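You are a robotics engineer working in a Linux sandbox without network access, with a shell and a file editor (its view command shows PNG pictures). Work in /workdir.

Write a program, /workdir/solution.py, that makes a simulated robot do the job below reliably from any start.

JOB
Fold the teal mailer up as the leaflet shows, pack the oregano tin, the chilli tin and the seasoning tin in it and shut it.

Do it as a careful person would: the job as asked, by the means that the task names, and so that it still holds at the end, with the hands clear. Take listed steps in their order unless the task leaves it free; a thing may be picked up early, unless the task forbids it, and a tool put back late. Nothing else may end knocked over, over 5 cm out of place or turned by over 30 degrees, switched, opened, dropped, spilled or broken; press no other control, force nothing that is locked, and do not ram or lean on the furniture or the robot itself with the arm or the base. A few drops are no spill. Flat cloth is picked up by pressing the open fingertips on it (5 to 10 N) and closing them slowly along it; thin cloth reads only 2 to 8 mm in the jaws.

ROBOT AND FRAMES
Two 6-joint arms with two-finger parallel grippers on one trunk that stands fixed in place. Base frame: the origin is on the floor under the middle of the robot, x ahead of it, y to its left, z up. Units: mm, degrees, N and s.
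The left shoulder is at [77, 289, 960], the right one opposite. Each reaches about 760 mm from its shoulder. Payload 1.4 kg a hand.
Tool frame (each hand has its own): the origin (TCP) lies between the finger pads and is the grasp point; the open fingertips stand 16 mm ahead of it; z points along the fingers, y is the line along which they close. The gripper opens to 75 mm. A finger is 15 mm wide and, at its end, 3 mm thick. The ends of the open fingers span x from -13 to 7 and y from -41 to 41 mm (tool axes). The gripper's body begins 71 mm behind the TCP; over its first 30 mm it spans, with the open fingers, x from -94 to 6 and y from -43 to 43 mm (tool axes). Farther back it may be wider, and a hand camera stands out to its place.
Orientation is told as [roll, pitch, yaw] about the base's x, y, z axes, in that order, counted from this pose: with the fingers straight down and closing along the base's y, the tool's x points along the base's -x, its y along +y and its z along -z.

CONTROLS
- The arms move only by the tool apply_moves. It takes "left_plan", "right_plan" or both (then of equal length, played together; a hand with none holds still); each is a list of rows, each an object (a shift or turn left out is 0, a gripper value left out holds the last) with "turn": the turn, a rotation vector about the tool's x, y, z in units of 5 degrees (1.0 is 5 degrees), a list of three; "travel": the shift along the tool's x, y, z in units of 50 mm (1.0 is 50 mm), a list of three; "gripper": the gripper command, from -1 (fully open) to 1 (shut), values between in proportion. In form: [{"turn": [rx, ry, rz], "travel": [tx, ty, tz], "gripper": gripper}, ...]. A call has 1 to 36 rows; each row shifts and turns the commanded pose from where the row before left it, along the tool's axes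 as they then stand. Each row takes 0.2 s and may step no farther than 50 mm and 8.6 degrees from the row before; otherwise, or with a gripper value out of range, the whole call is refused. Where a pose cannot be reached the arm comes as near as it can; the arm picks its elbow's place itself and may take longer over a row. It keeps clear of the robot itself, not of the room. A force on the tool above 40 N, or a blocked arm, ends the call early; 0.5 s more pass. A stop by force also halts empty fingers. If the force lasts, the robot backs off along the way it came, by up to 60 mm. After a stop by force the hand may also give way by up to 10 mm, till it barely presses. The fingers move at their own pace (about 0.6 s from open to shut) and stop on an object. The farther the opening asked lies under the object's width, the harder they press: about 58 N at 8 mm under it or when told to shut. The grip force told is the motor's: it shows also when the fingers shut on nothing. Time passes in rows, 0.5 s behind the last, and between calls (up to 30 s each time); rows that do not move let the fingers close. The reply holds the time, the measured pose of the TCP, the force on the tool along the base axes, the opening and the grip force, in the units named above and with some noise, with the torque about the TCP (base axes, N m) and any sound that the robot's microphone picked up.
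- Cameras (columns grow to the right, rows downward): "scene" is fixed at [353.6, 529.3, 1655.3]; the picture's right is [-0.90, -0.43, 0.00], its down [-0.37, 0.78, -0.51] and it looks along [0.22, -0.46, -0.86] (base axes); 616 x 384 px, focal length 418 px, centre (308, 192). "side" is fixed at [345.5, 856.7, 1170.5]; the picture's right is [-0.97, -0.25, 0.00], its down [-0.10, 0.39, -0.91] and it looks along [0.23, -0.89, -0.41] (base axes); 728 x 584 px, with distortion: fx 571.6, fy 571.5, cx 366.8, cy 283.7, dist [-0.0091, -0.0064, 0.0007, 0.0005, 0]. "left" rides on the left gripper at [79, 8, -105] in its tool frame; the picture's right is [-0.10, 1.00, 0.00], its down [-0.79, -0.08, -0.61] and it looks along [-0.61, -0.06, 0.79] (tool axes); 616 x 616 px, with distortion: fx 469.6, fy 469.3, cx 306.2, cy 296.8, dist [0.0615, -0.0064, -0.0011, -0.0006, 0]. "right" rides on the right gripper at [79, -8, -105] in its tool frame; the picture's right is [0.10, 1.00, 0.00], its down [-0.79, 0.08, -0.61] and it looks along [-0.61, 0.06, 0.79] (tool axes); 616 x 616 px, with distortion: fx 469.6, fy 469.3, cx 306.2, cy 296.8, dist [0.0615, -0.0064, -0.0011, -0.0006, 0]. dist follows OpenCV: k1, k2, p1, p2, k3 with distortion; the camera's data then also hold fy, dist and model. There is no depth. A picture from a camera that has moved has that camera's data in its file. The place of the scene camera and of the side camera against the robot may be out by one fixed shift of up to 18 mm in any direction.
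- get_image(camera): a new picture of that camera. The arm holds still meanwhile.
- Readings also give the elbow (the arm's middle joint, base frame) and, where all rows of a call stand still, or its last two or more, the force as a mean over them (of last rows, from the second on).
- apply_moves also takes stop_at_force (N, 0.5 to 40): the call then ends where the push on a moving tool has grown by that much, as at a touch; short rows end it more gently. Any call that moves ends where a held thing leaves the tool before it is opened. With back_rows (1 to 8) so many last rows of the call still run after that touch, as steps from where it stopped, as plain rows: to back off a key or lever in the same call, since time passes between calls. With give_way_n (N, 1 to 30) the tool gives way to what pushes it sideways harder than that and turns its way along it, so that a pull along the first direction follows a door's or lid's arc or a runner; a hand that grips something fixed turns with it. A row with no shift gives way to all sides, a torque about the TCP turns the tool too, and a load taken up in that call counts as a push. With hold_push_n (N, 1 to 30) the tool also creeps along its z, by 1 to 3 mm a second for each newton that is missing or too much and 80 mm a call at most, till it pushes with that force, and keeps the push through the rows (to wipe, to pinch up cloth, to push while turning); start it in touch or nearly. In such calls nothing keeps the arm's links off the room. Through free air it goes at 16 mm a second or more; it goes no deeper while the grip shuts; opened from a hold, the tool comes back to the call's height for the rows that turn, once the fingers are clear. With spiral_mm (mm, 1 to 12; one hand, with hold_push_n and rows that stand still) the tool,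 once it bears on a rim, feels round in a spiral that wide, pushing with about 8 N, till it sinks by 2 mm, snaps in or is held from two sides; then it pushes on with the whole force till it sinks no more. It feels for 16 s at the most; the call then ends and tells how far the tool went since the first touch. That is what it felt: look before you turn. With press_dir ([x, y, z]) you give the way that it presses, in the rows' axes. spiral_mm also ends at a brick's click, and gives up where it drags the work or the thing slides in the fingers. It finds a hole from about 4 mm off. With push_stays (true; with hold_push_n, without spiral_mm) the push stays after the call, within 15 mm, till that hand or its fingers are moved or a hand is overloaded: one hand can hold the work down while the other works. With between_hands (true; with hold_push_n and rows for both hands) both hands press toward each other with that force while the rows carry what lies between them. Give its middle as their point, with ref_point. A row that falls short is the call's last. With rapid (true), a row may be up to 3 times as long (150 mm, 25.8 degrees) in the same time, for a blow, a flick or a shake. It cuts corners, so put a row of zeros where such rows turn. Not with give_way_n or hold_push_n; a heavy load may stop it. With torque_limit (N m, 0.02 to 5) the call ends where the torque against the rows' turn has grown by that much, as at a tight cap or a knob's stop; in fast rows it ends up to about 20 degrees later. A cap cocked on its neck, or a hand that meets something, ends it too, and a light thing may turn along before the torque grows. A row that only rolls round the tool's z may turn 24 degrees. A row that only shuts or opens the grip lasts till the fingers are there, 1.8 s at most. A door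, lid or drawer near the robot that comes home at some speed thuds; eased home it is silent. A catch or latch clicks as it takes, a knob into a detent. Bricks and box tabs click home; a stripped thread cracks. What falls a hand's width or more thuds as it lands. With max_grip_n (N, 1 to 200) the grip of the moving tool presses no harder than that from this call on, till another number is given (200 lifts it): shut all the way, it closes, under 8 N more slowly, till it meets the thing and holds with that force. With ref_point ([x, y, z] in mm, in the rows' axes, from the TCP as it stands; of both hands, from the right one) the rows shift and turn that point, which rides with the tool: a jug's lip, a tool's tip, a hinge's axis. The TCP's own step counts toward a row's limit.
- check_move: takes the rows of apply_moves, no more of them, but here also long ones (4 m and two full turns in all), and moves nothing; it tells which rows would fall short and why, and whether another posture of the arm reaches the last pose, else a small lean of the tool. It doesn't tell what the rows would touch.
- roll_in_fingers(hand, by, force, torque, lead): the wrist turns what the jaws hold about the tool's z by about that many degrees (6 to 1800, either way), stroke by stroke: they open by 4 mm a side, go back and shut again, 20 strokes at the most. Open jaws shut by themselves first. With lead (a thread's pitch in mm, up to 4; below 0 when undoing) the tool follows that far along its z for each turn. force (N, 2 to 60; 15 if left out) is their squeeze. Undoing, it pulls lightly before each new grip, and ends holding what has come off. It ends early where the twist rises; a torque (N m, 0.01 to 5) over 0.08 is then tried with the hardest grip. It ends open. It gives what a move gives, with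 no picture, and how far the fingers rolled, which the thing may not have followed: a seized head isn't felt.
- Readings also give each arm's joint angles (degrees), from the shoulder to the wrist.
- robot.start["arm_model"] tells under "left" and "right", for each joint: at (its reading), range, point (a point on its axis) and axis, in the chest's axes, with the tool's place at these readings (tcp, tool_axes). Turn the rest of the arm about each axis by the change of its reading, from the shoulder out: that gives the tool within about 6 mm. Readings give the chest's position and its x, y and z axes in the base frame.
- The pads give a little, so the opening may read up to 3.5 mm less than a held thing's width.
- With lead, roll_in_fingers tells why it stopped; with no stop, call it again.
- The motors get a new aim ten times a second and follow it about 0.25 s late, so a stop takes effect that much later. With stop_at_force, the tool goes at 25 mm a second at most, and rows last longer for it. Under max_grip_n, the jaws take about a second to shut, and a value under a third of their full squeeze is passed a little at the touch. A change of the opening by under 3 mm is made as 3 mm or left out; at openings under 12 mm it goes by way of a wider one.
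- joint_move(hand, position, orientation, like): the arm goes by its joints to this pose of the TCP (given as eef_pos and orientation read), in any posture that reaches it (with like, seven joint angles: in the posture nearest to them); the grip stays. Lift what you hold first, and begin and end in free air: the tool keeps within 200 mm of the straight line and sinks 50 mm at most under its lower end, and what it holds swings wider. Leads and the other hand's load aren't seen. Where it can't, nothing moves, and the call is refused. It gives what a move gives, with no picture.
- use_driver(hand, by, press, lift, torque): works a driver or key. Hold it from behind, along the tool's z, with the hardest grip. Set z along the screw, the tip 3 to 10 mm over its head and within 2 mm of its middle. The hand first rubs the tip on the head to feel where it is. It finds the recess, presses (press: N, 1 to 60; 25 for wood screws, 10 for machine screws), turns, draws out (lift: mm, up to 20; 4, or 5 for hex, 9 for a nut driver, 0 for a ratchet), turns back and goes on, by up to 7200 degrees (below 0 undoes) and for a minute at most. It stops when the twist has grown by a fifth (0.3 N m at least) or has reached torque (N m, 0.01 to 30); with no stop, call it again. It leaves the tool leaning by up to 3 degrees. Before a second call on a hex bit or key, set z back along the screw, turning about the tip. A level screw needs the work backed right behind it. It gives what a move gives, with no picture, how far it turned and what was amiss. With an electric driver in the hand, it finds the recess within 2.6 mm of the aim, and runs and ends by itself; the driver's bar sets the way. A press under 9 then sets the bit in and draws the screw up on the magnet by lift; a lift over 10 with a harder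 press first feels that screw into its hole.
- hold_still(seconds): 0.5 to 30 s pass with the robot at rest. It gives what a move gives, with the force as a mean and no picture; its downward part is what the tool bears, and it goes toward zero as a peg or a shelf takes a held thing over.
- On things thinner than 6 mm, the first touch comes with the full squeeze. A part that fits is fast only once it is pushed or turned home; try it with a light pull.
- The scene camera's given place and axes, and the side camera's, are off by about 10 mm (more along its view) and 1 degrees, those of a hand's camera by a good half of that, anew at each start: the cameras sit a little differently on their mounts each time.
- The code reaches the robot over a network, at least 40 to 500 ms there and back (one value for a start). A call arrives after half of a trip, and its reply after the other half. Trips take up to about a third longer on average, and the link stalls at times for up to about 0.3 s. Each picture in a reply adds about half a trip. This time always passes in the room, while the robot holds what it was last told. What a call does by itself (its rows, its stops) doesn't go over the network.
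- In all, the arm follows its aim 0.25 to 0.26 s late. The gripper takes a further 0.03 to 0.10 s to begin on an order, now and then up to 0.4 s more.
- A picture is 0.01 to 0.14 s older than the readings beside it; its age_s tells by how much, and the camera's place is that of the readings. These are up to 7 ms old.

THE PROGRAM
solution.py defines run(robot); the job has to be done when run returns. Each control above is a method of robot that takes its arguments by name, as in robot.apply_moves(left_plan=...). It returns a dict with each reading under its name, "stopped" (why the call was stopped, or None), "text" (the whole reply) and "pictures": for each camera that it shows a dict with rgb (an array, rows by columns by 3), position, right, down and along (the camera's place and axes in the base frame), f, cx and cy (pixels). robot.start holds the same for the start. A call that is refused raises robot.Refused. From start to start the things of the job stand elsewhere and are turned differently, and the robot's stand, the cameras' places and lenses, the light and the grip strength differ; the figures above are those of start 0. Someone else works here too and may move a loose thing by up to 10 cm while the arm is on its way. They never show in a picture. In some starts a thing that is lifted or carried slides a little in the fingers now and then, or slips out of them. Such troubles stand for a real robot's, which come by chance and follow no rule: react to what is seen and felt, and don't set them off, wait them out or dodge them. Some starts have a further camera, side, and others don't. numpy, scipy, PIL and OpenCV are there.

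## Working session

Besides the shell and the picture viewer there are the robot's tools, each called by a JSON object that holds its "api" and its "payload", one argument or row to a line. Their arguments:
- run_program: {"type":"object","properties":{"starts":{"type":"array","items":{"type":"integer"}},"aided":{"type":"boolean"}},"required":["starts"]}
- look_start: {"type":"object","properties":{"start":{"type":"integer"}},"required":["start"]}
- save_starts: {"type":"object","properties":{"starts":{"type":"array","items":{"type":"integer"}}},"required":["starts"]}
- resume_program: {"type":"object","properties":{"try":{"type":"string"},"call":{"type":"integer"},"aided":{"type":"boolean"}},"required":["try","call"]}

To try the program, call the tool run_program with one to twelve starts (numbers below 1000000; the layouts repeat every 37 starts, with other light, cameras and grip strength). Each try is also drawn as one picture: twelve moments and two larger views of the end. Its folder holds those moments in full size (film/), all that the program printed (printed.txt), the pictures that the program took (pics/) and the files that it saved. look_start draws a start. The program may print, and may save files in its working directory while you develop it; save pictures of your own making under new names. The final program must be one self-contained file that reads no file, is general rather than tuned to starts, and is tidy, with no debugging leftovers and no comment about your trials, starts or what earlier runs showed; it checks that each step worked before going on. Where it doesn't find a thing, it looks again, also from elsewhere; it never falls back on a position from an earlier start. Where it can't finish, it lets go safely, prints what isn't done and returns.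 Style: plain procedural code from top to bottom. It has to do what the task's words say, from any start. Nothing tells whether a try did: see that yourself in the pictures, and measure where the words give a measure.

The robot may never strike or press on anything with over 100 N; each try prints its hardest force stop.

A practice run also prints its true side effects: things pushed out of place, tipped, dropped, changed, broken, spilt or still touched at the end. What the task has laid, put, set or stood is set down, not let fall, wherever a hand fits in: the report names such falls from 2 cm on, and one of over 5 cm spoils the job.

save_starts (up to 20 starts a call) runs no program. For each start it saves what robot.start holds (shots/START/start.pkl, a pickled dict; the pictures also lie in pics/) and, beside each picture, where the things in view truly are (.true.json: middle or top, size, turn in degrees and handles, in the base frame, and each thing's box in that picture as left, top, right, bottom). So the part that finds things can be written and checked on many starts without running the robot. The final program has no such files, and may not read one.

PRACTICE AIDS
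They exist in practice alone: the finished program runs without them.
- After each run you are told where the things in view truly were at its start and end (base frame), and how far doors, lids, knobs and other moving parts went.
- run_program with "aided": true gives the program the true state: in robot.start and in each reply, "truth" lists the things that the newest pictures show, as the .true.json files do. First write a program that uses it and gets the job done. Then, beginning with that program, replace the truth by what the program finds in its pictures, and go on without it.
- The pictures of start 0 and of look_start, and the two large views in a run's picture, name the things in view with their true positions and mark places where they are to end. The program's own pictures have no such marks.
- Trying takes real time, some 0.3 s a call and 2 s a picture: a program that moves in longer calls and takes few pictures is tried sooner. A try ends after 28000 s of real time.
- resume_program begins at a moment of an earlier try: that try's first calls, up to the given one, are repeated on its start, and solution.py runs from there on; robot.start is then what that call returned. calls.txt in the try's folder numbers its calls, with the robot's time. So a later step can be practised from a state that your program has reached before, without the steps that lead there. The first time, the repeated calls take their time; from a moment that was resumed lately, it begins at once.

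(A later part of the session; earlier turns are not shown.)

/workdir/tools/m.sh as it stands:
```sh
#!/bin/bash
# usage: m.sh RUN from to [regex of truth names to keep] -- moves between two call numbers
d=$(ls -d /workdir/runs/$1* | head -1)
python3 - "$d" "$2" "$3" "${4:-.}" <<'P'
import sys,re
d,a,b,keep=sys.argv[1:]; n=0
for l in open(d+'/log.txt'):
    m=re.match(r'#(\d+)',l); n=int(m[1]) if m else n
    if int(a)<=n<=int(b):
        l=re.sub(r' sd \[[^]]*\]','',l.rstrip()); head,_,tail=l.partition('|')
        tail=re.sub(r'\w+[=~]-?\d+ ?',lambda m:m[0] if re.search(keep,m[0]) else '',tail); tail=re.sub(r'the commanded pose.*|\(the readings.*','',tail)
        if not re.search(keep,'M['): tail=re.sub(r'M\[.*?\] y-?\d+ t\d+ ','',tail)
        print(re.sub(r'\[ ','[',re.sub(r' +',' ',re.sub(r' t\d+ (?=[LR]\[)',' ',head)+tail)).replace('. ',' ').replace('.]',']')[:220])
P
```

{"api": "run_program", "payload": {
  "starts": [0,1,2,3,5,6,7,49],
  "aided": true
}}

```text
start 0: the program ran to its end; ended at 378 s after 156 calls; force stops 8, the hardest at 51 N; side effects: none; picture: runs/062_start0/film.png
truly, at the start (base frame, mm): teal mailer middle [430.0, 158.0, 741.0], turned -112.0 degrees; oregano tin middle [667.0, -155.0, 753.0], turned 114.0 degrees; teal mailer inside top [433.0, 157.0, 743.0], turned -112.0 degrees; chilli tin middle [592.0, -178.0, 753.0], turned 97.0 degrees; seasoning tin middle [518.0, -201.0, 753.0], turned 111.0 degrees; teal mailer right front ear middle [302.0, 78.0, 741.0], turned to -0.0 degrees (shut 90.0, open 0.0); teal mailer front wall middle [346.0, 191.0, 741.0], turned to 0.0 degrees (shut 90.0, open 0.0); teal mailer right outer wall middle [382.0, 37.0, 741.0], turned to -0.0 degrees (shut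 90.0, open 0.0); teal mailer right wall top middle [369.0, 5.0, 741.0], turned to 0.0 degrees (shut 90.0, open 0.0); teal mailer right inner wall middle [356.0, -27.0, 741.0], turned to 0.0 degrees (shut 90.0, open 0.0); teal mailer right back ear middle [468.0, 13.0, 741.0], turned to 0.0 degrees (shut 90.0, open 0.0); teal mailer back wall middle [514.0, 125.0, 741.0], turned to -0.0 degrees (shut 90.0, open 0.0); teal mailer left front ear middle [391.0, 304.0, 741.0], turned to -0.0 degrees (shut 90.0, open 0.0); teal mailer left outer wall middle [477.0, 279.0, 741.0], turned to -0.0 degrees (shut 90.0, open 0.0); teal mailer left wall top middle [490.0, 311.0, 741.0], turned to 0.0 degrees (shut 90.0, open 0.0); teal mailer right lid wing middle [556.0, -11.0, 741.0], turned to 0.0 degrees (shut 90.0, open 0.0)
truly, at the end (base frame, mm): teal mailer middle [439.0, 127.0, 742.0], turned -13.0 degrees; oregano tin middle [667.0, -155.0, 753.0], turned 114.0 degrees; teal mailer inside top [440.0, 130.0, 743.0], turned -13.0 degrees; chilli tin middle [592.0, -178.0, 753.0], turned 97.0 degrees; seasoning tin middle [518.0, -201.0, 753.0], turned 111.0 degrees; teal mailer tuck flap middle [498.0, 385.0, 742.0], turned to -0.0 degrees (shut 90.0, open 0.0); teal mailer front wall middle [419.0, 39.0, 742.0], turned to 0.0 degrees (shut 90.0, open 0.0); teal mailer left front ear middle [301.0, 66.0, 742.0], turned to 0.0 degrees (shut 90.0, open 0.0); teal mailer lid middle [479.0, 302.0, 742.0], turned to 0.0 degrees (shut 90.0, open 0.0); teal mailer left lid wing middle [371.0, 327.0, 742.0], turned to 0.0 degrees (shut 90.0, open 0.0); teal mailer left outer wall middle [312.0, 155.0, 742.0], turned to 0.0 degrees (shut 90.0, open 0.0); teal mailer right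 front ear middle [537.0, 13.0, 742.0], turned to 0.0 degrees (shut 90.0, open 0.0); teal mailer right lid wing middle [587.0, 278.0, 742.0], turned to 0.0 degrees (shut 90.0, open 0.0); teal mailer left wall top middle [278.0, 163.0, 742.0], turned to -0.0 degrees (shut 90.0, open 0.0); teal mailer back wall middle [459.0, 215.0, 742.0], turned to -0.0 degrees (shut 90.0, open 0.0); teal mailer left inner wall middle [245.0, 171.0, 742.0], turned to -0.0 degrees (shut 90.0, open 0.0)
truly, parts that move: teal mailer right front ear turns from 90 (shut) to 0 (open) degrees: -0 at the start, -0 to 0.1 on the way, 0 at the end; teal mailer front wall turns from 90 (shut) to 0 (open) degrees: 0 at the start, 0 to 0 on the way, 0 at the end; teal mailer right outer wall turns from 90 (shut) to 0 (open) degrees: -0 at the start, -0 to -0 on the way, -0 at the end; teal mailer right wall top turns from 90 (shut) to 0 (open) degrees: 0 at the start, 0 to 0 on the way, 0 at the end; teal mailer right inner wall turns from 90 (shut) to 0 (open) degrees: 0 at the start, 0 to 0 on the way, -0 at the end; teal mailer right back ear turns from 90 (shut) to 0 (open) degrees: 0 at the start, 0 to 0 on the way, 0 at the end; teal mailer back wall turns from 90 (shut) to 0 (open) degrees: -0 at the start, -0 to -0 on the way, -0 at the end; teal mailer left front ear turns from 90 (shut) to 0 (open) degrees: -0 at the start, -0 to -0 on the way, 0 at the end
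FAILED back GiveUp('the lid does not lift off the table') | M[439 127 742] y-13 t0

start 1: the program ran to its end; ended at 53 s after 29 calls; force stops 0; side effects: none; picture: runs/062_start1/film.png
truly, at the start (base frame, mm): teal mailer middle [365.0, 45.0, 741.0], turned -31.0 degrees; oregano tin middle [398.0, -200.0, 753.0], turned 156.0 degrees; teal mailer inside top [367.0, 48.0, 743.0], turned -31.0 degrees; chilli tin middle [358.0, -267.0, 753.0], turned 139.0 degrees; seasoning tin middle [318.0, -334.0, 753.0], turned 153.0 degrees; narrow packing tray middle [358.0, -267.0, 745.0], turned 149.0 degrees; teal mailer left front ear middle [215.0, 31.0, 741.0], turned to -0.0 degrees (shut 90.0, open 0.0); teal mailer left outer wall middle [253.0, 112.0, 741.0], turned to -0.0 degrees (shut 90.0, open 0.0); teal mailer left wall top middle [224.0, 130.0, 741.0], turned to -0.0 degrees (shut 90.0, open 0.0); teal mailer front wall middle [318.0, -32.0, 741.0], turned to 0.0 degrees (shut 90.0, open 0.0); teal mailer left inner wall middle [194.0, 148.0, 741.0], turned to -0.0 degrees (shut 90.0, open 0.0); teal mailer left back ear middle [307.0, 184.0, 741.0], turned to 0.0 degrees (shut 90.0, open 0.0); teal mailer back wall middle [412.0, 123.0, 741.0], turned to -0.0 degrees (shut 90.0, open 0.0); teal mailer right front ear middle [422.0, -94.0, 741.0], turned to -0.0 degrees (shut 90.0, open 0.0); teal mailer right outer wall middle [476.0, -22.0, 741.0], turned to -0.0 degrees (shut 90.0, open 0.0); teal mailer left lid wing middle [363.0, 256.0, 741.0], turned to 0.0 degrees (shut 90.0, open 0.0)
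truly, at the end (base frame, mm): teal mailer middle [365.0, 45.0, 741.0], turned -31.0 degrees; oregano tin middle [398.0, -200.0, 753.0], turned 156.0 degrees; teal mailer inside top [367.0, 48.0, 743.0], turned -31.0 degrees; chilli tin middle [358.0, -267.0, 753.0], turned 139.0 degrees; seasoning tin middle [318.0, -334.0, 753.0], turned 153.0 degrees; narrow packing tray middle [358.0, -267.0, 745.0], turned 149.0 degrees; teal mailer left lid wing middle [363.0, 256.0, 741.0], turned to 0.0 degrees (shut 90.0, open 0.0); teal mailer tuck flap middle [502.0, 272.0, 741.0], turned to -0.0 degrees (shut 90.0, open 0.0); teal mailer left back ear middle [307.0, 184.0, 741.0], turned to 0.0 degrees (shut 90.0, open 0.0); teal mailer lid middle [458.0, 199.0, 741.0], turned to -0.0 degrees (shut 90.0, open 0.0); teal mailer right front ear middle [422.0, -94.0, 741.0], turned to -0.0 degrees (shut 90.0, open 0.0); teal mailer left inner wall middle [194.0, 148.0, 741.0], turned to -0.0 degrees (shut 90.0, open 0.0); teal mailer left wall top middle [224.0, 130.0, 741.0], turned to -0.0 degrees (shut 90.0, open 0.0); teal mailer left outer wall middle [253.0, 112.0, 741.0], turned to -0.0 degrees (shut 90.0, open 0.0); teal mailer front wall middle [318.0, -32.0, 741.0], turned to 0.0 degrees (shut 90.0, open 0.0); teal mailer back wall middle [412.0, 123.0, 741.0], turned to -0.0 degrees (shut 90.0, open 0.0)
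truly, parts that move: teal mailer left front ear turns from 90 (shut) to 0 (open) degrees: -0 at the start, -0 to -0 on the way, -0 at the end; teal mailer left outer wall turns from 90 (shut) to 0 (open) degrees: -0 at the start, -0 to -0 on the way, -0 at the end; teal mailer left wall top turns from 90 (shut) to 0 (open) degrees: -0 at the start, -0 to -0 on the way, -0 at the end; teal mailer front wall turns from 90 (shut) to 0 (open) degrees: 0 at the start, 0 to 0 on the way, 0 at the end; teal mailer left inner wall turns from 90 (shut) to 0 (open) degrees: -0 at the start, -0 to -0 on the way, -0 at the end; teal mailer left back ear turns from 90 (shut) to 0 (open) degrees: 0 at the start, 0 to 0 on the way, 0 at the end; teal mailer back wall turns from 90 (shut) to 0 (open) degrees: -0 at the start, -0 to -0 on the way, -0 at the end; teal mailer right front ear turns from 90 (shut) to 0 (open) degrees: -0 at the start, -0 to -0 on the way, -0 at the end
FAILED bearings GiveUp('the blank is not found') | M[365  45 741] y-31 t0

start 2: the program ran to its end; ended at 44 s after 29 calls; force stops 0; side effects: none; picture: runs/062_start2/film.png
truly, at the start (base frame, mm): teal mailer middle [377.0, 174.0, 741.0], turned -46.0 degrees; oregano tin middle [476.0, -320.0, 753.0], turned -40.0 degrees; teal mailer inside top [380.0, 177.0, 743.0], turned -46.0 degrees; chilli tin middle [533.0, -267.0, 753.0], turned -57.0 degrees; seasoning tin middle [590.0, -213.0, 753.0], turned -43.0 degrees; teal mailer front wall middle [313.0, 111.0, 741.0], turned to 0.0 degrees (shut 90.0, open 0.0); teal mailer left front ear middle [229.0, 199.0, 741.0], turned to -0.0 degrees (shut 90.0, open 0.0); narrow packing tray middle [533.0, -267.0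, 745.0], turned -47.0 degrees; teal mailer right front ear middle [398.0, 25.0, 741.0], turned to -0.0 degrees (shut 90.0, open 0.0); teal mailer left outer wall middle [286.0, 267.0, 741.0], turned to -0.0 degrees (shut 90.0, open 0.0); teal mailer right outer wall middle [468.0, 81.0, 741.0], turned to -0.0 degrees (shut 90.0, open 0.0); teal mailer left wall top middle [262.0, 292.0, 741.0], turned to 0.0 degrees (shut 90.0, open 0.0); teal mailer right wall top middle [492.0, 56.0, 741.0], turned to 0.0 degrees (shut 90.0, open 0.0); teal mailer back wall middle [442.0, 238.0, 741.0], turned to -0.0 degrees (shut 90.0, open 0.0); teal mailer left inner wall middle [238.0, 317.0, 741.0], turned to 0.0 degrees (shut 90.0, open 0.0); teal mailer right inner wall middle [516.0, 32.0, 741.0], turned to 0.0 degrees (shut 90.0, open 0.0)
truly, at the end (base frame, mm): teal mailer middle [377.0, 174.0, 741.0], turned -46.0 degrees; oregano tin middle [476.0, -320.0, 753.0], turned -40.0 degrees; teal mailer inside top [380.0, 177.0, 743.0], turned -46.0 degrees; chilli tin middle [533.0, -267.0, 753.0], turned -57.0 degrees; seasoning tin middle [590.0, -213.0, 753.0], turned -43.0 degrees; teal mailer left lid wing middle [429.0, 379.0, 741.0], turned to 0.0 degrees (shut 90.0, open 0.0); teal mailer left back ear middle [356.0, 323.0, 741.0], turned to 0.0 degrees (shut 90.0, open 0.0); teal mailer left inner wall middle [238.0, 317.0, 741.0], turned to 0.0 degrees (shut 90.0, open 0.0); teal mailer left wall top middle [262.0, 292.0, 741.0], turned to 0.0 degrees (shut 90.0, open 0.0); teal mailer left outer wall middle [286.0, 267.0, 741.0], turned to -0.0 degrees (shut 90.0, open 0.0); narrow packing tray middle [533.0, -267.0, 745.0], turned -47.0 degrees; letter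 p block middle [482.0, 683.0, 753.0], turned -98.0 degrees; teal mailer lid middle [506.0, 300.0, 741.0], turned to -0.0 degrees (shut 90.0, open 0.0); teal mailer back wall middle [442.0, 238.0, 741.0], turned to -0.0 degrees (shut 90.0, open 0.0); letter r block middle [544.0, 655.0, 753.0], turned -176.0 degrees; teal mailer left front ear middle [229.0, 199.0, 741.0], turned to -0.0 degrees (shut 90.0, open 0.0)
truly, parts that move: teal mailer front wall turns from 90 (shut) to 0 (open) degrees: 0 at the start, 0 to 0 on the way, 0 at the end; teal mailer left front ear turns from 90 (shut) to 0 (open) degrees: -0 at the start, -0 to -0 on the way, -0 at the end; teal mailer right front ear turns from 90 (shut) to 0 (open) degrees: -0 at the start, -0 to -0 on the way, -0 at the end; teal mailer left outer wall turns from 90 (shut) to 0 (open) degrees: -0 at the start, -0 to -0 on the way, -0 at the end; teal mailer right outer wall turns from 90 (shut) to 0 (open) degrees: -0 at the start, -0 to -0 on the way, -0 at the end; teal mailer left wall top turns from 90 (shut) to 0 (open) degrees: 0 at the start, 0 to 0 on the way, 0 at the end; teal mailer right wall top turns from 90 (shut) to 0 (open) degrees: 0 at the start, 0 to 0 on the way, 0 at the end; teal mailer back wall turns from 90 (shut) to 0 (open) degrees: -0 at the start, -0 to -0 on the way, -0 at the end
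FAILED bearings GiveUp('the blank is not found') | M[377 174 741] y-46 t0

start 3: the program ran to its end; ended at 985 s after 417 calls; force stops 0; side effects: gift front is still touched; picture: runs/062_start3/film.png
truly, at the start (base frame, mm): teal mailer middle [309.0, 145.0, 741.0], turned -46.0 degrees; oregano tin middle [435.0, -172.0, 753.0], turned -57.0 degrees; teal mailer inside top [312.0, 148.0, 743.0], turned -46.0 degrees; chilli tin middle [506.0, -138.0, 753.0], turned -74.0 degrees; seasoning tin middle [576.0, -105.0, 753.0], turned -60.0 degrees; teal mailer front wall middle [244.0, 83.0, 741.0], turned to 0.0 degrees (shut 90.0, open 0.0); teal mailer right outer wall middle [400.0, 52.0, 741.0], turned to -0.0 degrees (shut 90.0, open 0.0); teal mailer right front ear middle [329.0, -4.0, 741.0], turned to -0.0 degrees (shut 90.0, open 0.0); teal mailer back wall middle [375.0, 208.0, 741.0], turned to -0.0 degrees (shut 90.0, open 0.0); teal mailer right wall top middle [424.0, 27.0, 741.0], turned to 0.0 degrees (shut 90.0, open 0.0); teal mailer right back ear middle [458.0, 120.0, 741.0], turned to 0.0 degrees (shut 90.0, open 0.0); teal mailer left outer wall middle [219.0, 239.0, 741.0], turned to -0.0 degrees (shut 90.0, open 0.0); teal mailer left front ear middle [161.0, 171.0, 741.0], turned to -0.0 degrees (shut 90.0, open 0.0); teal mailer right inner wall middle [448.0, 2.0, 741.0], turned to 0.0 degrees (shut 90.0, open 0.0); teal mailer left back ear middle [289.0, 295.0, 741.0], turned to 0.0 degrees (shut 90.0, open 0.0); teal mailer left wall top middle [195.0, 264.0, 741.0], turned to -0.0 degrees (shut 90.0, open 0.0)
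truly, at the end (base frame, mm): teal mailer middle [326.0, 248.0, 742.0], turned -79.0 degrees; oregano tin middle [435.0, -172.0, 753.0], turned -57.0 degrees; teal mailer inside top [330.0, 249.0, 743.0], turned -79.0 degrees; chilli tin middle [505.0, -139.0, 753.0], turned -74.0 degrees; seasoning tin middle [576.0, -105.0, 753.0], turned -60.0 degrees; teal mailer left front ear middle [239.0, 353.0, 772.0], turned to -13.3 degrees (shut 90.0, open 0.0); teal mailer front wall middle [268.0, 236.0, 773.0], turned to 89.5 degrees (shut 90.0, open 0.0); teal mailer left outer wall middle [301.0, 376.0, 742.0], turned to 0.1 degrees (shut 90.0, open 0.0); teal mailer left wall top middle [294.0, 410.0, 742.0], turned to -0.0 degrees (shut 90.0, open 0.0); teal mailer right lid wing middle [458.0, 162.0, 848.0], turned to 0.0 degrees (shut 90.0, open 0.0); teal mailer left back ear middle [374.0, 381.0, 769.0], turned to -9.8 degrees (shut 90.0, open 0.0); teal mailer back wall middle [394.0, 262.0, 772.0], turned to 72.5 degrees (shut 90.0, open 0.0); teal mailer left inner wall middle [287.0, 443.0, 742.0], turned to -0.0 degrees (shut 90.0, open 0.0); teal mailer right front ear middle [313.0, 144.0, 772.0], turned to 80.2 degrees (shut 90.0, open 0.0); teal mailer right back ear middle [388.0, 161.0, 778.0], turned to 83.4 degrees (shut 90.0, open 0.0); teal mailer left lid wing middle [415.0, 378.0, 848.0], turned to -0.0 degrees (shut 90.0, open 0.0)
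truly, parts that move: teal mailer front wall turns from 90 (shut) to 0 (open) degrees: 0 at the start, 0 to 146.9 on the way, 89.5 at the end; teal mailer right outer wall turns from 90 (shut) to 0 (open) degrees: -0 at the start, -0 to 18.3 on the way, 3.2 at the end; teal mailer right front ear turns from 90 (shut) to 0 (open) degrees: -0 at the start, -27.9 to 150.1 on the way, 80.2 at the end; teal mailer back wall turns from 90 (shut) to 0 (open) degrees: -0 at the start, -0 to 146.7 on the way, 72.5 at the end; teal mailer right wall top turns from 90 (shut) to 0 (open) degrees: 0 at the start, 0 to 50.7 on the way, 26.8 at the end; teal mailer right back ear turns from 90 (shut) to 0 (open) degrees: 0 at the start, -27.9 to 143.1 on the way, 83.4 at the end; teal mailer left outer wall turns from 90 (shut) to 0 (open) degrees: -0 at the start, -0 to 0.8 on the way, 0.1 at the end; teal mailer left front ear turns from 90 (shut) to 0 (open) degrees: -0 at the start, -27.9 to -0 on the way, -13.3 at the end
FAILED sideR GiveUp('the right side wall does not lock') | M[326 248 742] y-79 t0 back=72 beL=-10 beR=83 feL=-13 feR=80 front=90 lid~-19 outR~3 topR~27

start 5: the program ran to its end; ended at 248 s after 115 calls; force stops 8, the hardest at 55 N; side effects: none; picture: runs/062_start5/film.png
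truly, at the start (base frame, mm): teal mailer middle [403.0, 215.0, 741.0], turned -89.0 degrees; oregano tin middle [541.0, -93.0, 753.0], turned -133.0 degrees; teal mailer inside top [407.0, 215.0, 743.0], turned -89.0 degrees; chilli tin middle [591.0, -152.0, 753.0], turned -150.0 degrees; seasoning tin middle [641.0, -212.0, 753.0], turned -136.0 degrees; teal mailer front wall middle [313.0, 213.0, 741.0], turned to 0.0 degrees (shut 90.0, open 0.0); teal mailer right front ear middle [317.0, 91.0, 741.0], turned to -0.0 degrees (shut 90.0, open 0.0); teal mailer right outer wall middle [406.0, 85.0, 741.0], turned to -0.0 degrees (shut 90.0, open 0.0); teal mailer right wall top middle [407.0, 50.0, 741.0], turned to 0.0 degrees (shut 90.0, open 0.0); teal mailer back wall middle [494.0, 217.0, 741.0], turned to -0.0 degrees (shut 90.0, open 0.0); teal mailer right back ear middle [495.0, 96.0, 741.0], turned to 0.0 degrees (shut 90.0, open 0.0); teal mailer right inner wall middle [408.0, 16.0, 741.0], turned to 0.0 degrees (shut 90.0, open 0.0); teal mailer left front ear middle [311.0, 334.0, 741.0], turned to -0.0 degrees (shut 90.0, open 0.0); teal mailer left outer wall middle [400.0, 345.0, 741.0], turned to -0.0 degrees (shut 90.0, open 0.0); teal mailer left back ear middle [489.0, 338.0, 741.0], turned to 0.0 degrees (shut 90.0, open 0.0); teal mailer left wall top middle [399.0, 380.0, 741.0], turned to 0.0 degrees (shut 90.0, open 0.0)
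truly, at the end (base frame, mm): teal mailer middle [415.0, 101.0, 742.0], turned -15.0 degrees; oregano tin middle [541.0, -93.0, 753.0], turned -133.0 degrees; teal mailer inside top [416.0, 105.0, 743.0], turned -15.0 degrees; chilli tin middle [591.0, -153.0, 753.0], turned -150.0 degrees; seasoning tin middle [641.0, -212.0, 753.0], turned -136.0 degrees; teal mailer front wall middle [391.0, 14.0, 742.0], turned to -0.0 degrees (shut 90.0, open 0.0); teal mailer tuck flap middle [485.0, 356.0, 742.0], turned to -0.0 degrees (shut 90.0, open 0.0); teal mailer left front ear middle [274.0, 47.0, 742.0], turned to 0.0 degrees (shut 90.0, open 0.0); teal mailer lid middle [463.0, 274.0, 742.0], turned to 0.0 degrees (shut 90.0, open 0.0); teal mailer left lid wing middle [356.0, 304.0, 742.0], turned to 0.0 degrees (shut 90.0, open 0.0); teal mailer left outer wall middle [290.0, 135.0, 742.0], turned to -0.0 degrees (shut 90.0, open 0.0); teal mailer right front ear middle [508.0, -17.0, 742.0], turned to -0.0 degrees (shut 90.0, open 0.0); teal mailer left wall top middle [256.0, 145.0, 742.0], turned to -0.0 degrees (shut 90.0, open 0.0); teal mailer right lid wing middle [569.0, 245.0, 742.0], turned to 0.0 degrees (shut 90.0, open 0.0); teal mailer left inner wall middle [223.0, 154.0, 741.0], turned to 0.0 degrees (shut 90.0, open 0.0); teal mailer back wall middle [439.0, 188.0, 742.0], turned to -0.0 degrees (shut 90.0, open 0.0)
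truly, parts that move: teal mailer front wall turns from 90 (shut) to 0 (open) degrees: 0 at the start, 0 to 0 on the way, -0 at the end; teal mailer right front ear turns from 90 (shut) to 0 (open) degrees: -0 at the start, -0 to -0 on the way, -0 at the end; teal mailer right outer wall turns from 90 (shut) to 0 (open) degrees: -0 at the start, -0 to 0.1 on the way, 0 at the end; teal mailer right wall top turns from 90 (shut) to 0 (open) degrees: 0 at the start, 0 to 0 on the way, -0 at the end; teal mailer back wall turns from 90 (shut) to 0 (open) degrees: -0 at the start, -0 to -0 on the way, -0 at the end; teal mailer right back ear turns from 90 (shut) to 0 (open) degrees: 0 at the start, 0 to 0 on the way, 0 at the end; teal mailer right inner wall turns from 90 (shut) to 0 (open) degrees: 0 at the start, 0 to 0 on the way, 0 at the end; teal mailer left front ear turns from 90 (shut) to 0 (open) degrees: -0 at the start, -0 to -0 on the way, 0 at the end
FAILED back GiveUp('the lid does not lift off the table') | M[415 101 742] y-15 t0

start 6: the program ran to its end; ended at 50 s after 29 calls; force stops 0; side effects: none; picture: runs/062_start6/film.png
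truly, at the start (base frame, mm): teal mailer middle [449.0, 67.0, 741.0], turned -105.0 degrees; oregano tin middle [701.0, -291.0, 753.0], turned 63.0 degrees; teal mailer inside top [452.0, 66.0, 743.0], turned -105.0 degrees; chilli tin middle [637.0, -247.0, 753.0], turned 46.0 degrees; seasoning tin middle [572.0, -203.0, 753.0], turned 60.0 degrees; teal mailer front wall middle [361.0, 90.0, 741.0], turned to -0.0 degrees (shut 90.0, open 0.0); teal mailer right front ear middle [332.0, -28.0, 741.0], turned to -0.0 degrees (shut 90.0, open 0.0); teal mailer right inner wall middle [398.0, -126.0, 741.0], turned to 0.0 degrees (shut 90.0, open 0.0); teal mailer right wall top middle [407.0, -93.0, 741.0], turned to 0.0 degrees (shut 90.0, open 0.0); teal mailer right outer wall middle [416.0, -59.0, 741.0], turned to -0.0 degrees (shut 90.0, open 0.0); teal mailer left front ear middle [393.0, 207.0, 741.0], turned to -0.0 degrees (shut 90.0, open 0.0); teal mailer right back ear middle [504.0, -73.0, 741.0], turned to 0.0 degrees (shut 90.0, open 0.0); teal mailer left outer wall middle [482.0, 193.0, 741.0], turned to -0.0 degrees (shut 90.0, open 0.0); teal mailer back wall middle [536.0, 44.0, 741.0], turned to -0.0 degrees (shut 90.0, open 0.0); teal mailer left wall top middle [490.0, 226.0, 741.0], turned to 0.0 degrees (shut 90.0, open 0.0); teal mailer right lid wing middle [595.0, -86.0, 741.0], turned to 0.0 degrees (shut 90.0, open 0.0)
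truly, at the end (base frame, mm): teal mailer middle [449.0, 67.0, 741.0], turned -105.0 degrees; oregano tin middle [701.0, -291.0, 753.0], turned 63.0 degrees; teal mailer inside top [452.0, 66.0, 743.0], turned -105.0 degrees; chilli tin middle [637.0, -247.0, 753.0], turned 46.0 degrees; seasoning tin middle [572.0, -203.0, 753.0], turned 60.0 degrees; teal mailer left front ear middle [393.0, 207.0, 741.0], turned to -0.0 degrees (shut 90.0, open 0.0); teal mailer left inner wall middle [499.0, 259.0, 741.0], turned to 0.0 degrees (shut 90.0, open 0.0); teal mailer right inner wall middle [398.0, -126.0, 741.0], turned to 0.0 degrees (shut 90.0, open 0.0); teal mailer left wall top middle [490.0, 226.0, 741.0], turned to 0.0 degrees (shut 90.0, open 0.0); teal mailer right wall top middle [407.0, -93.0, 741.0], turned to 0.0 degrees (shut 90.0, open 0.0); teal mailer left outer wall middle [482.0, 193.0, 741.0], turned to -0.0 degrees (shut 90.0, open 0.0); teal mailer right outer wall middle [416.0, -59.0, 741.0], turned to -0.0 degrees (shut 90.0, open 0.0); narrow packing tray middle [637.0, -247.0, 745.0], turned 56.0 degrees; teal mailer right front ear middle [332.0, -28.0, 741.0], turned to -0.0 degrees (shut 90.0, open 0.0); teal mailer right back ear middle [504.0, -73.0, 741.0], turned to 0.0 degrees (shut 90.0, open 0.0); teal mailer front wall middle [361.0, 90.0, 741.0], turned to -0.0 degrees (shut 90.0, open 0.0)
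truly, parts that move: teal mailer front wall turns from 90 (shut) to 0 (open) degrees: -0 at the start, -0 to -0 on the way, -0 at the end; teal mailer right front ear turns from 90 (shut) to 0 (open) degrees: -0 at the start, -0 to -0 on the way, -0 at the end; teal mailer right inner wall turns from 90 (shut) to 0 (open) degrees: 0 at the start, 0 to 0 on the way, 0 at the end; teal mailer right wall top turns from 90 (shut) to 0 (open) degrees: 0 at the start, 0 to 0 on the way, 0 at the end; teal mailer right outer wall turns from 90 (shut) to 0 (open) degrees: -0 at the start, -0 to -0 on the way, -0 at the end; teal mailer left front ear turns from 90 (shut) to 0 (open) degrees: -0 at the start, -0 to -0 on the way, -0 at the end; teal mailer right back ear turns from 90 (shut) to 0 (open) degrees: 0 at the start, 0 to 0 on the way, 0 at the end; teal mailer left outer wall turns from 90 (shut) to 0 (open) degrees: -0 at the start, -0 to -0 on the way, -0 at the end
FAILED bearings GiveUp('the blank is not found') | M[449  67 741] y-105 t0

start 7: the program ran to its end; ended at 36 s after 29 calls; force stops 0; side effects: none; picture: runs/062_start7/film.png
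truly, at the start (base frame, mm): teal mailer middle [470.0, 219.0, 741.0], turned -95.0 degrees; oregano tin middle [489.0, -176.0, 753.0], turned 88.0 degrees; teal mailer inside top [474.0, 218.0, 743.0], turned -95.0 degrees; chilli tin middle [412.0, -164.0, 753.0], turned 71.0 degrees; seasoning tin middle [335.0, -151.0, 753.0], turned 85.0 degrees; teal mailer right front ear middle [370.0, 106.0, 741.0], turned to -0.0 degrees (shut 90.0, open 0.0); teal mailer front wall middle [380.0, 227.0, 741.0], turned to 0.0 degrees (shut 90.0, open 0.0); narrow packing tray middle [412.0, -164.0, 745.0], turned 81.0 degrees; teal mailer right outer wall middle [458.0, 89.0, 741.0], turned to -0.0 degrees (shut 90.0, open 0.0); teal mailer right wall top middle [455.0, 54.0, 741.0], turned to 0.0 degrees (shut 90.0, open 0.0); teal mailer right inner wall middle [452.0, 20.0, 741.0], turned to 0.0 degrees (shut 90.0, open 0.0); teal mailer left front ear middle [392.0, 347.0, 741.0], turned to -0.0 degrees (shut 90.0, open 0.0); teal mailer right back ear middle [548.0, 90.0, 741.0], turned to 0.0 degrees (shut 90.0, open 0.0); teal mailer back wall middle [560.0, 210.0, 741.0], turned to -0.0 degrees (shut 90.0, open 0.0); teal mailer left outer wall middle [481.0, 348.0, 741.0], turned to -0.0 degrees (shut 90.0, open 0.0); teal mailer left wall top middle [484.0, 383.0, 741.0], turned to 0.0 degrees (shut 90.0, open 0.0)
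truly, at the end (base frame, mm): teal mailer middle [470.0, 219.0, 741.0], turned -95.0 degrees; oregano tin middle [489.0, -176.0, 753.0], turned 88.0 degrees; teal mailer inside top [474.0, 218.0, 743.0], turned -95.0 degrees; chilli tin middle [412.0, -164.0, 753.0], turned 71.0 degrees; seasoning tin middle [335.0, -151.0, 753.0], turned 85.0 degrees; teal mailer left front ear middle [392.0, 347.0, 741.0], turned to -0.0 degrees (shut 90.0, open 0.0); teal mailer left inner wall middle [487.0, 417.0, 741.0], turned to 0.0 degrees (shut 90.0, open 0.0); teal mailer left wall top middle [484.0, 383.0, 741.0], turned to 0.0 degrees (shut 90.0, open 0.0); teal mailer left outer wall middle [481.0, 348.0, 741.0], turned to -0.0 degrees (shut 90.0, open 0.0); narrow packing tray middle [412.0, -164.0, 745.0], turned 81.0 degrees; teal mailer front wall middle [380.0, 227.0, 741.0], turned to 0.0 degrees (shut 90.0, open 0.0); teal mailer left back ear middle [569.0, 331.0, 741.0], turned to 0.0 degrees (shut 90.0, open 0.0); teal mailer back wall middle [560.0, 210.0, 741.0], turned to -0.0 degrees (shut 90.0, open 0.0); teal mailer right front ear middle [370.0, 106.0, 741.0], turned to -0.0 degrees (shut 90.0, open 0.0); teal mailer left lid wing middle [659.0, 312.0, 741.0], turned to 0.0 degrees (shut 90.0, open 0.0)
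truly, parts that move: teal mailer right front ear turns from 90 (shut) to 0 (open) degrees: -0 at the start, -0 to -0 on the way, -0 at the end; teal mailer front wall turns from 90 (shut) to 0 (open) degrees: 0 at the start, 0 to 0 on the way, 0 at the end; teal mailer right outer wall turns from 90 (shut) to 0 (open) degrees: -0 at the start, -0 to -0 on the way, -0 at the end; teal mailer right wall top turns from 90 (shut) to 0 (open) degrees: 0 at the start, 0 to 0 on the way, 0 at the end; teal mailer right inner wall turns from 90 (shut) to 0 (open) degrees: 0 at the start, 0 to 0 on the way, 0 at the end; teal mailer left front ear turns from 90 (shut) to 0 (open) degrees: -0 at the start, -0 to -0 on the way, -0 at the end; teal mailer right back ear turns from 90 (shut) to 0 (open) degrees: 0 at the start, 0 to 0 on the way, 0 at the end; teal mailer back wall turns from 90 (shut) to 0 (open) degrees: -0 at the start, -0 to -0 on the way, -0 at the end
FAILED bearings GiveUp('the blank is not found') | M[470 219 741] y-95 t0

start 49: the program ran to its end; ended at 299 s after 134 calls; force stops 1, the hardest at 40 N; side effects: gift front is still touched; picture: runs/062_start49/film.png
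truly, at the start (base frame, mm): teal mailer middle [379.0, 58.0, 741.0], turned -66.0 degrees; oregano tin middle [316.0, -319.0, 753.0], turned -66.0 degrees; teal mailer inside top [383.0, 60.0, 743.0], turned -66.0 degrees; chilli tin middle [390.0, -296.0, 753.0], turned -83.0 degrees; seasoning tin middle [465.0, -273.0, 753.0], turned -69.0 degrees; teal mailer front wall middle [297.0, 21.0, 741.0], turned to 0.0 degrees (shut 90.0, open 0.0); narrow packing tray middle [390.0, -296.0, 745.0], turned -73.0 degrees; teal mailer left front ear middle [248.0, 132.0, 741.0], turned to -0.0 degrees (shut 90.0, open 0.0); teal mailer right front ear middle [348.0, -89.0, 741.0], turned to -0.0 degrees (shut 90.0, open 0.0); teal mailer left outer wall middle [326.0, 177.0, 741.0], turned to -0.0 degrees (shut 90.0, open 0.0); teal mailer right outer wall middle [433.0, -60.0, 741.0], turned to -0.0 degrees (shut 90.0, open 0.0); teal mailer left wall top middle [312.0, 209.0, 741.0], turned to 0.0 degrees (shut 90.0, open 0.0); teal mailer back wall middle [462.0, 96.0, 741.0], turned to -0.0 degrees (shut 90.0, open 0.0); teal mailer right wall top middle [447.0, -92.0, 741.0], turned to 0.0 degrees (shut 90.0, open 0.0); teal mailer right inner wall middle [461.0, -123.0, 741.0], turned to 0.0 degrees (shut 90.0, open 0.0); teal mailer left inner wall middle [297.0, 240.0, 741.0], turned to 0.0 degrees (shut 90.0, open 0.0)
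truly, at the end (base frame, mm): teal mailer middle [401.0, 53.0, 742.0], turned -14.0 degrees; oregano tin middle [316.0, -319.0, 753.0], turned -66.0 degrees; teal mailer inside top [402.0, 57.0, 743.0], turned -14.0 degrees; chilli tin middle [390.0, -296.0, 753.0], turned -83.0 degrees; seasoning tin middle [465.0, -273.0, 753.0], turned -69.0 degrees; teal mailer left front ear middle [262.0, -5.0, 742.0], turned to 0.1 degrees (shut 90.0, open 0.0); teal mailer front wall middle [379.0, -34.0, 742.0], turned to -0.1 degrees (shut 90.0, open 0.0); teal mailer tuck flap middle [463.0, 310.0, 742.0], turned to 0.0 degrees (shut 90.0, open 0.0); teal mailer lid middle [443.0, 228.0, 742.0], turned to 0.0 degrees (shut 90.0, open 0.0); teal mailer left outer wall middle [274.0, 84.0, 742.0], turned to -0.0 degrees (shut 90.0, open 0.0); teal mailer left lid wing middle [336.0, 254.0, 742.0], turned to 0.0 degrees (shut 90.0, open 0.0); teal mailer left wall top middle [240.0, 92.0, 742.0], turned to -0.0 degrees (shut 90.0, open 0.0); teal mailer left inner wall middle [207.0, 100.0, 742.0], turned to 0.0 degrees (shut 90.0, open 0.0); teal mailer right front ear middle [497.0, -62.0, 742.0], turned to 0.7 degrees (shut 90.0, open 0.0); teal mailer right lid wing middle [550.0, 202.0, 742.0], turned to 0.0 degrees (shut 90.0, open 0.0); teal mailer back wall middle [422.0, 141.0, 742.0], turned to 0.0 degrees (shut 90.0, open 0.0)
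truly, parts that move: teal mailer front wall turns from 90 (shut) to 0 (open) degrees: 0 at the start, -0.3 to 0 on the way, -0.1 at the end; teal mailer left front ear turns from 90 (shut) to 0 (open) degrees: -0 at the start, -0 to 0.1 on the way, 0.1 at the end; teal mailer right front ear turns from 90 (shut) to 0 (open) degrees: -0 at the start, -0 to 0.7 on the way, 0.7 at the end; teal mailer left outer wall turns from 90 (shut) to 0 (open) degrees: -0 at the start, -0 to -0 on the way, -0 at the end; teal mailer right outer wall turns from 90 (shut) to 0 (open) degrees: -0 at the start, -0 to -0 on the way, 0 at the end; teal mailer left wall top turns from 90 (shut) to 0 (open) degrees: 0 at the start, 0 to 0 on the way, -0 at the end; teal mailer back wall turns from 90 (shut) to 0 (open) degrees: -0 at the start, -0 to 0.1 on the way, 0 at the end; teal mailer right wall top turns from 90 (shut) to 0 (open) degrees: 0 at the start, 0 to 0 on the way, 0 at the end
FAILED back GiveUp('the lid does not lift off the table') | M[401  53 742] y-14 t0
```

```bash
cd /workdir; for s in 0 1 2 3 5 6 7 49; do echo "== $s"; grep '^OK\|^blank\|^cal' runs/062_start$s/log.txt | cut -c1-150 | head -8;  stat -c '%y' runs/062_start$s/solution.py runs/062_start$s/log.txt | cut -c12-19 | paste -s; done
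```

```text
== 0
blank [ 423.   143.7 -116.6] 202 215 M[430 158 741] y-112 t0 
cal left 11 [0.7 0.5 0.8 0.8 0.8 0.9 0.6 0.6 0.6 0.4 0.3] [114, 192, 131, 63, 216, 121, 209, 132, 84, 218, 128]
cal right 12 [0.5 1.2 0.7 0.8 0.5 0.7 0.6 0.9 0.4 0.4 0.4 0.5] [105, 80, 71, 118, 148, 106, 195, 148, 139, 202, 190, 84]
OK bearings #77 142s wait 123 cpu 19
OK layout #127 181s wait 279 cpu 44
08:37:59	08:44:03
== 1
blank [355.1  66.1 -35.4] 100 174 M[365  45 741] y-31 t0 
blank [359.2  60.3 -34.3] 81 163 M[365  45 741] y-31 t0 
blank [358.8  60.3 -34.3] 85 162 M[365  45 741] y-31 t0 
blank [359.   60.2 -34.3] 83 161 M[365  45 741] y-31 t0 
08:38:20	08:39:09
== 2
blank [352.6 175.6 -43.5] 43 178 M[377 174 741] y-46 t0 
blank [352.4 178.  -44.4] 47 172 M[377 174 741] y-46 t0 
blank [352.1 177.6 -44.3] 45 173 M[377 174 741] y-46 t0 
blank [352.6 178.2 -44.3] 44 171 M[377 174 741] y-46 t0 
08:37:59	08:38:42
== 3
blank [311.1 152.3 -48.4] 132 185 M[309 145 741] y-46 t0 
cal left 12 [0.8 0.5 1.  0.9 0.3 0.8 0.5 0.5 0.3 0.8 1.1 0.7] [132, 110, 162, 153, 85, 133, 121, 79, 79, 106, 140, 67]
cal right 12 [0.8 0.4 1.1 1.3 0.4 0.4 0.5 0.3 1.  0.6 0.9 0.6] [151, 123, 82, 142, 179, 195, 181, 139, 116, 94, 212, 151]
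OK bearings #72 137s wait 119 cpu 19
OK layout #86 53s wait 164 cpu 27
OK back #129 216s wait 364 cpu 43
OK front #162 101s wait 457 cpu 50
OK gripF #178 74s wait 526 cpu 56
08:38:18	09:11:06
== 5
blank [410.6 211.5 -89.6] 159 217 M[403 215 741] y-89 t0 
cal left 12 [0.6 0.6 0.8 0.6 0.6 0.4 1.1 0.4 0.6 0.6 0.3 0.3] [180, 104, 184, 164, 161, 180, 99, 133, 132, 99, 172, 117]
cal right 12 [1.  1.3 0.9 1.  0.6 0.6 0.6 0.5 0.7 0.9 0.5 1.2] [130, 141, 186, 115, 245, 259, 165, 138, 174, 85, 118, 98]
OK bearings #72 131s wait 112 cpu 20
OK layout #86 62s wait 167 cpu 28
08:38:20	08:42:21
== 6
blank [ 461.8   50.9 -104.8] 66 246 M[449  67 741] y-105 t0 
blank [ 460.6   49.5 -105. ] 67 249 M[449  67 741] y-105 t0 
blank [ 461.1   49.5 -105.1] 66 248 M[449  67 741] y-105 t0 
blank [ 461.    49.8 -105. ] 67 253 M[449  67 741] y-105 t0 
08:37:59	08:38:45
== 7
blank [452.5 225.  -94. ] 53 230 M[470 219 741] y-95 t0 
blank [451.9 223.2 -94.3] 52 230 M[470 219 741] y-95 t0 
blank [451.8 223.1 -94.3] 50 232 M[470 219 741] y-95 t0 
blank [451.5 223.  -94.3] 47 231 M[470 219 741] y-95 t0 
08:37:59	08:38:38
== 49
blank [379.9  36.8 -64.2] 113 196 M[379  58 741] y-66 t0 
blank [378.6  36.6 -64.6] 123 190 M[379  58 741] y-66 t0 
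cal left 12 [0.5 1.1 0.7 0.7 0.8 0.7 1.2 0.9 0.3 0.3 0.4 0.8] [100, 144, 69, 128, 71, 156, 98, 107, 178, 117, 97, 102]
cal right 10 [0.5 0.7 0.7 0.4 1.3 0.7 0.4 0.4 0.2 0.5] [97, 120, 214, 122, 158, 78, 127, 177, 106, 176]
OK bearings #79 146s wait 128 cpu 19
OK layout #99 75s wait 194 cpu 28
08:38:20	08:43:14
```

```bash
cd /workdir && tools/m.sh 062_start0 127 140 'M|lid' | cut -c1-260; tools/m.sh 062_start5 86 96 'M|lid'; tools/m.sh 062_start49 99 134 'M|lid'
```

```text
#127 look 183/190 m95 [6.2 3.5 -4.7] M[439 127 742] y-13 t0
at [446.3 91.7 -17.9] 2.0
OK layout #127 181s wait 279 cpu 44
STATE layout call 127
===== back
 fly right size 0 lack 0 ends [5.5 -20.8] ['hover', 'hold', 'raise_back_wall']
#128 R[-19 -177.4 100.3] F[-2 -3 1] w0.0 M[439 127 742] y-13 t0 right hand out of reach, approached as far as the arm can: row 16 (row 16: the arm would meet the other arm; short by 14.0 mm and 1.0 degrees)
 fly right size 0 lack 0 ends [46.5 -20.6] ['hover', 'hold', 'raise_back_wall']
#129 R[-18.9 -173.9 100 ] F[-1 -2 2] w0.0 M[439 127 742] y-13 t0 right hand out of reach, approached as far as the arm can: row 2 (row 2: the arm would meet the other arm; short by 21.0 mm and 2.0 degrees)
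 fly right size 0 lack 0 ends [44.5 -20.6] ['hover', 'hold', 'raise_back_wall']
#130 R[-18.5 -174.5 100.5] F[-0 -1 0] w0.0 M[439 127 742] y-13 t0 right hand out of reach, approached as far as the arm can: row 2 (row 2: the arm would meet the other arm; short by 23.0 mm and 2.0 degrees)
#131 R[-18.5 -174.5 100.5] F[-2 -2 1] w0.0 M[439 127 742] y-13 t0 right hand out of reach, approached as far as the arm can: row 1 (row 1: the arm would meet the other arm; short by 22.0 mm and 2.0 degrees)
#132 L[-31.5 287.8 50.2] F[-5 -4 3] w32.0 M[439 127 742] y-13 t0
#133 look 94/103 m117 [-2.9 2.6 -0.2] back=0(0.5) lid=-0(0.9) tuck=-0(1.6) M[439 127 742] y-13 t0
prise 0 gap 0.2 M[439 127 742] y-13 t0
#134 L[-28.8 285.9 51 ] F[0 0 0] w32.0 R[-47.6 -157.1 3.8] F[-0 -1 2] w0.0 M[439 127 742] y-13 t0 stopped in row 9 (right hand): the force on the tool passed its limit at 44 N 
#135 L[-29.5 286.5 51 ] F[-1 0 0] w32.0 M[439 127 742] y-13 t0
#136 look 94/102 m119 [-0.7 0.4 0 ] back=0(0.5) lid=0(0.9) tuck=-1(1.6) M[439 127 742] y-13 t0
prise 1 gap 0.6 M[439 127 742] y-13 t0
#137 L[-29.2 286.1 50.2] F[-0 -1 -0] w32.0 R[-49.2 -159.1 2.1] F[1 0 1] w0.0 M[439 127 742] y-13 t0 stopped in row 4 (right hand): the force on the tool passed its limit at 48 N 
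#138 L[-30.2 286.5 50.2] F[3 3 0] w32.0 M[439 127 742] y-13 t0
#139 look 92/101 m127 [0.2 0 -0 ] back=0(0.5) lid=0(0.9) tuck=-1(1.6) M[439 127 742] y-13 t0
prise 2 gap 0.6 M[439 127 742] y-13 t0
#140 L[-30.3 286 49.9] F[1 -0 -1] w32.0 R[-49.2 -158.7 1.7] F[0 -1 1] w0.0 M[439 127 742] y-13 t0 stopped in row 4 (right hand): the force on the tool passed its limit at 46 N 
#86 look 189/197 m106 [9.1 -3.9 -4.2] M[415 101 742] y-15 t0
at [412.3 94.9 -16.2] 5.0
OK layout #86 62s wait 167 cpu 28
STATE layout call 86
===== back
 fly right size 0 lack 2 ends [5.5 -12.7] ['hover', 'hold', 'raise_back_wall']
#87 R[-13.1 -146.1 92.9] F[-0 -2 -1] w0.0 M[415 101 742] y-15 t0 right hand out of reach, approached as far as the arm can: row 17 (row 17: the arm would meet the other arm; short by 25.0 mm and 2.0 degrees)
 fly right size 0 lack 0 ends [40.3 -12.7] ['hover', 'hold', 'raise_back_wall']
#88 R[-13.1 -146.1 92.9] F[-1 -2 0] w0.0 M[415 101 742] y-15 t0 right hand out of reach, approached as far as the arm can: row 2 (row 2: the arm would meet the other arm; short by 20.0 mm and 2.0 degrees)
 fly right size 0 lack 0 ends [40.3 -12.7] ['hover', 'hold', 'raise_back_wall']
#89 R[-13.1 -146.1 92.9] F[-2 -1 0] w0.0 M[415 101 742] y-15 t0 right hand out of reach, approached as far as the arm can: row 2 (row 2: the arm would meet the other arm; short by 23.0 mm and 2.0 degrees)
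#90 R[-13.3 -144.9 91.1] F[-0 -2 1] w0.0 M[415 101 742] y-15 t0 right hand out of reach, approached as far as the arm can: row 1 (row 1: the arm would meet the other arm; short by 22.0 mm and 2.0 degrees)
#91 L[-30.7 288.4 52.6] F[1 0 2] w31.9 M[415 101 742] y-15 t0
#92 look 97/110 m116 [-3.7 0.5 -0.3] back=0(0.6) lid=-0(0.9) tuck=0(1.5) M[415 101 742] y-15 t0
prise 0 gap 0.2 M[415 101 742] y-15 t0
#93 L[-29.4 288.6 52 ] F[1 0 -0] w31.9 R[-49.6 -146.7 -0.4] F[1 1 4] w0.0 M[415 101 742] y-15 t0 stopped in row 8 (right hand): the force on the tool passed its limit at 48 N 
#94 L[-29.6 286.5 51.3] F[-1 -1 0] w31.9 M[415 101 742] y-15 t0
#95 look 100/113 m113 [0.6 -0.2 -0.3] back=-0(0.6) lid=0(1.0) tuck=-0(1.6) M[415 101 742] y-15 t0
prise 1 gap -0.7 M[415 101 742] y-15 t0
#96 L[-31.1 286.3 51.4] F[1 1 -0] w31.9 R[-54.5 -156.2 -0.6] F[1 -0 2] w0.0 M[415 101 742] y-15 t0 stopped in row 3 (right hand): the force on the tool passed its limit at 48 N 
#99 look 183/191 m96 [-2.5 -2.2 -0.6] M[398 50 742] y-13 t0
at [384.6 54.8 -12.3] 14.2
OK layout #99 75s wait 194 cpu 28
STATE layout call 99
===== back
 fly right size 45 lack 0 ends [5.5 -9.5] ['hover', 'hold', 'raise_back_wall']
#100 R[-26.9 -122.8 99.5] F[-0 -1 1] w0.0 M[398 50 742] y-13 t0 right hand out of reach, approached as far as the arm can: row 18 (row 18: the arm would meet the other arm; short by 3.0 mm and 0.0 degrees)
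 fly right size 0 lack 0 ends [22.3 -9.5] ['hover', 'hold', 'raise_back_wall']
#101 R[-26.8 -122.9 99.5] F[-0 -0 1] w0.0 M[398 50 742] y-13 t0 right hand out of reach, approached as far as the arm can: row 2 (row 2: the arm would meet the other arm; short by 21.0 mm and 2.0 degrees)
 fly right size 0 lack 0 ends [22.5 -9.5] ['hover', 'hold', 'raise_back_wall']
#102 R[-26.8 -122.9 99.5] F[0 -1 1] w0.0 M[398 50 742] y-13 t0 right hand out of reach, approached as far as the arm can: row 2 (row 2: the arm would meet the other arm; short by 22.0 mm and 2.0 degrees)
#103 R[-28 -122.3 98.5] F[-1 -1 1] w0.0 M[398 50 742] y-13 t0 right hand out of reach, approached as far as the arm can: row 1 (row 1: the arm would meet the other arm; short by 20.0 mm and 1.0 degrees)
#104 L[-29.5 288 53.1] F[3 3 0] w31.8 M[398 50 742] y-13 t0
#105 look 94/105 m108 [-2.9 1.4 -0.3] back=-0(0.6) lid=0(0.9) tuck=-1(1.7) M[398 50 742] y-13 t0
prise 0 gap -0.6 M[398 50 742] y-13 t0
#106 L[-28.3 286 52.5] F[1 2 -0] w31.8 R[-54.1 -117.9 5.6] F[2 2 0] w0.0 M[398 50 742] y-13 t0 right hand out of reach, approached as far as the arm can: row 6 (row 6: the arm would meet the robot's body; short by 6.0 mm
#107 L[-30.9 287.4 50.9] F[-5 -5 1] w31.8 M[398 50 742] y-13 t0
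#108 look 94/106 m115 [-0.4 0.7 -0 ] back=-0(0.6) lid=0(0.9) tuck=-0(1.7) M[398 50 742] y-13 t0
prise 1 gap -0.3 M[398 50 742] y-13 t0
#109 L[-30.5 286.6 51.1] F[-1 -1 1] w31.8 R[-54.7 -114.8 1.3] F[-1 -8 18] w0.0 M[401 53 742] y-14 t0 right hand out of reach, approached as far as the arm can: row 2 (row 2: the arm would meet the robot's body; short by 
#110 L[-7.2 343.8 76.9] F[3 4 -1] w31.8 M[401 53 742] y-14 t0
#111 L[-30.8 287.2 52.5] F[-1 -1 0] w31.8 M[401 53 742] y-14 t0
#112 look 97/110 m117 [1.5 3.5 -0.2] back=-0(0.6) lid=0(0.9) tuck=-0(1.6) M[401 53 742] y-14 t0
prise 2 gap -0.4 M[401 53 742] y-14 t0
#113 L[-32.7 284.2 53.2] F[-5 -2 1] w31.8 R[-55.9 -118.4 1.4] F[-2 -8 16] w0.0 M[401 53 742] y-14 t0 right hand out of reach, approached as far as the arm can: row 1 (row 1: the arm would meet the robot's body; short by 
#114 L[-5.5 344.2 82.5] F[-3 -0 0] w31.8 M[401 53 742] y-14 t0
#115 L[-29.9 289 51.9] F[-5 -5 2] w31.8 M[401 53 742] y-14 t0
#116 look 95/106 m122 [0.5 0.2 0 ] back=-0(0.6) lid=0(1.0) tuck=-0(1.7) M[401 53 742] y-14 t0
prise 3 gap -0.2 M[401 53 742] y-14 t0
#117 L[-30.6 288.4 51.8] F[-1 -1 0] w31.8 R[-56.4 -118.5 1.4] F[-1 -7 16] w0.0 M[401 53 742] y-14 t0 right hand out of reach, approached as far as the arm can: row 1 (row 1: the arm would meet the robot's body; short by 
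#118 L[-8.6 339.9 76.3] F[6 4 -3] w31.8 M[401 53 742] y-14 t0
#119 L[-30.7 287.5 52.6] F[2 0 -0] w31.8 M[401 53 742] y-14 t0
#120 look 95/106 m129 [0.1 0.1 0 ] back=-0(0.6) lid=0(0.9) tuck=-1(1.7) M[401 53 742] y-14 t0
prise 4 gap -0.2 M[401 53 742] y-14 t0
#121 L[-31 287.6 52.5] F[-0 -1 0] w31.8 R[-56.6 -118.5 1.4] F[-2 -8 17] w0.0 M[401 53 742] y-14 t0 right hand out of reach, approached as far as the arm can: row 1 (row 1: the arm would meet the robot's body; short by 19
#122 L[-6.9 344.3 78.5] F[3 2 -2] w31.8 M[401 53 742] y-14 t0
#123 L[-29.9 287 52.7] F[-4 -1 3] w31.8 M[401 53 742] y-14 t0
#124 look 95/105 m105 [-0.4 -0.4 -0.1] back=0(0.6) lid=-0(1.0) tuck=1(2.0) M[401 53 742] y-14 t0
prise 5 gap 0.3 M[401 53 742] y-14 t0
#125 L[-30.1 287.7 52.7] F[-1 -0 0] w31.8 R[-56.1 -118.1 1.4] F[-2 -7 16] w0.0 M[401 53 742] y-14 t0 right hand out of reach, approached as far as the arm can: row 1 (row 1: the arm would meet the robot's body; short by 
#126 L[-5 346.9 84.3] F[1 0 -0] w31.8 M[401 53 742] y-14 t0
#127 L[-28 288.2 52.7] F[-1 -2 1] w31.8 M[401 53 742] y-14 t0
#128 look 96/107 m116 [0.2 0.5 0.1] back=-0(0.6) lid=0(1.0) tuck=-1(1.6) M[401 53 742] y-14 t0
prise 6 gap -0.4 M[401 53 742] y-14 t0
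#129 L[-27.8 287.7 52.8] F[-1 -1 1] w31.8 R[-56.4 -118.6 1.4] F[-1 -7 16] w0.0 M[401 53 742] y-14 t0 right hand out of reach, approached as far as the arm can: row 1 (row 1: the arm would meet the robot's body; short by 
#130 L[-7.8 339.8 74.9] F[-0 -0 0] w31.8 M[401 53 742] y-14 t0
#131 L[-29.5 286.2 53.5] F[-3 -2 -1] w31.8 M[401 53 742] y-14 t0
#132 look 94/107 m117 [-0.1 -0.6 -0.1] back=-0(0.6) lid=0(1.0) tuck=-1(1.7) M[401 53 742] y-14 t0
prise 7 gap -0.3 M[401 53 742] y-14 t0
#133 L[-30.3 287.5 53.4] F[-1 -1 -2] w31.8 R[-56.1 -118.1 1.4] F[-2 -6 16] w0.0 M[401 53 742] y-14 t0 right hand out of reach, approached as far as the arm can: row 1 (row 1: the arm would meet the robot's body; short by
FAILED back GiveUp('the lid does not lift off the table')
```

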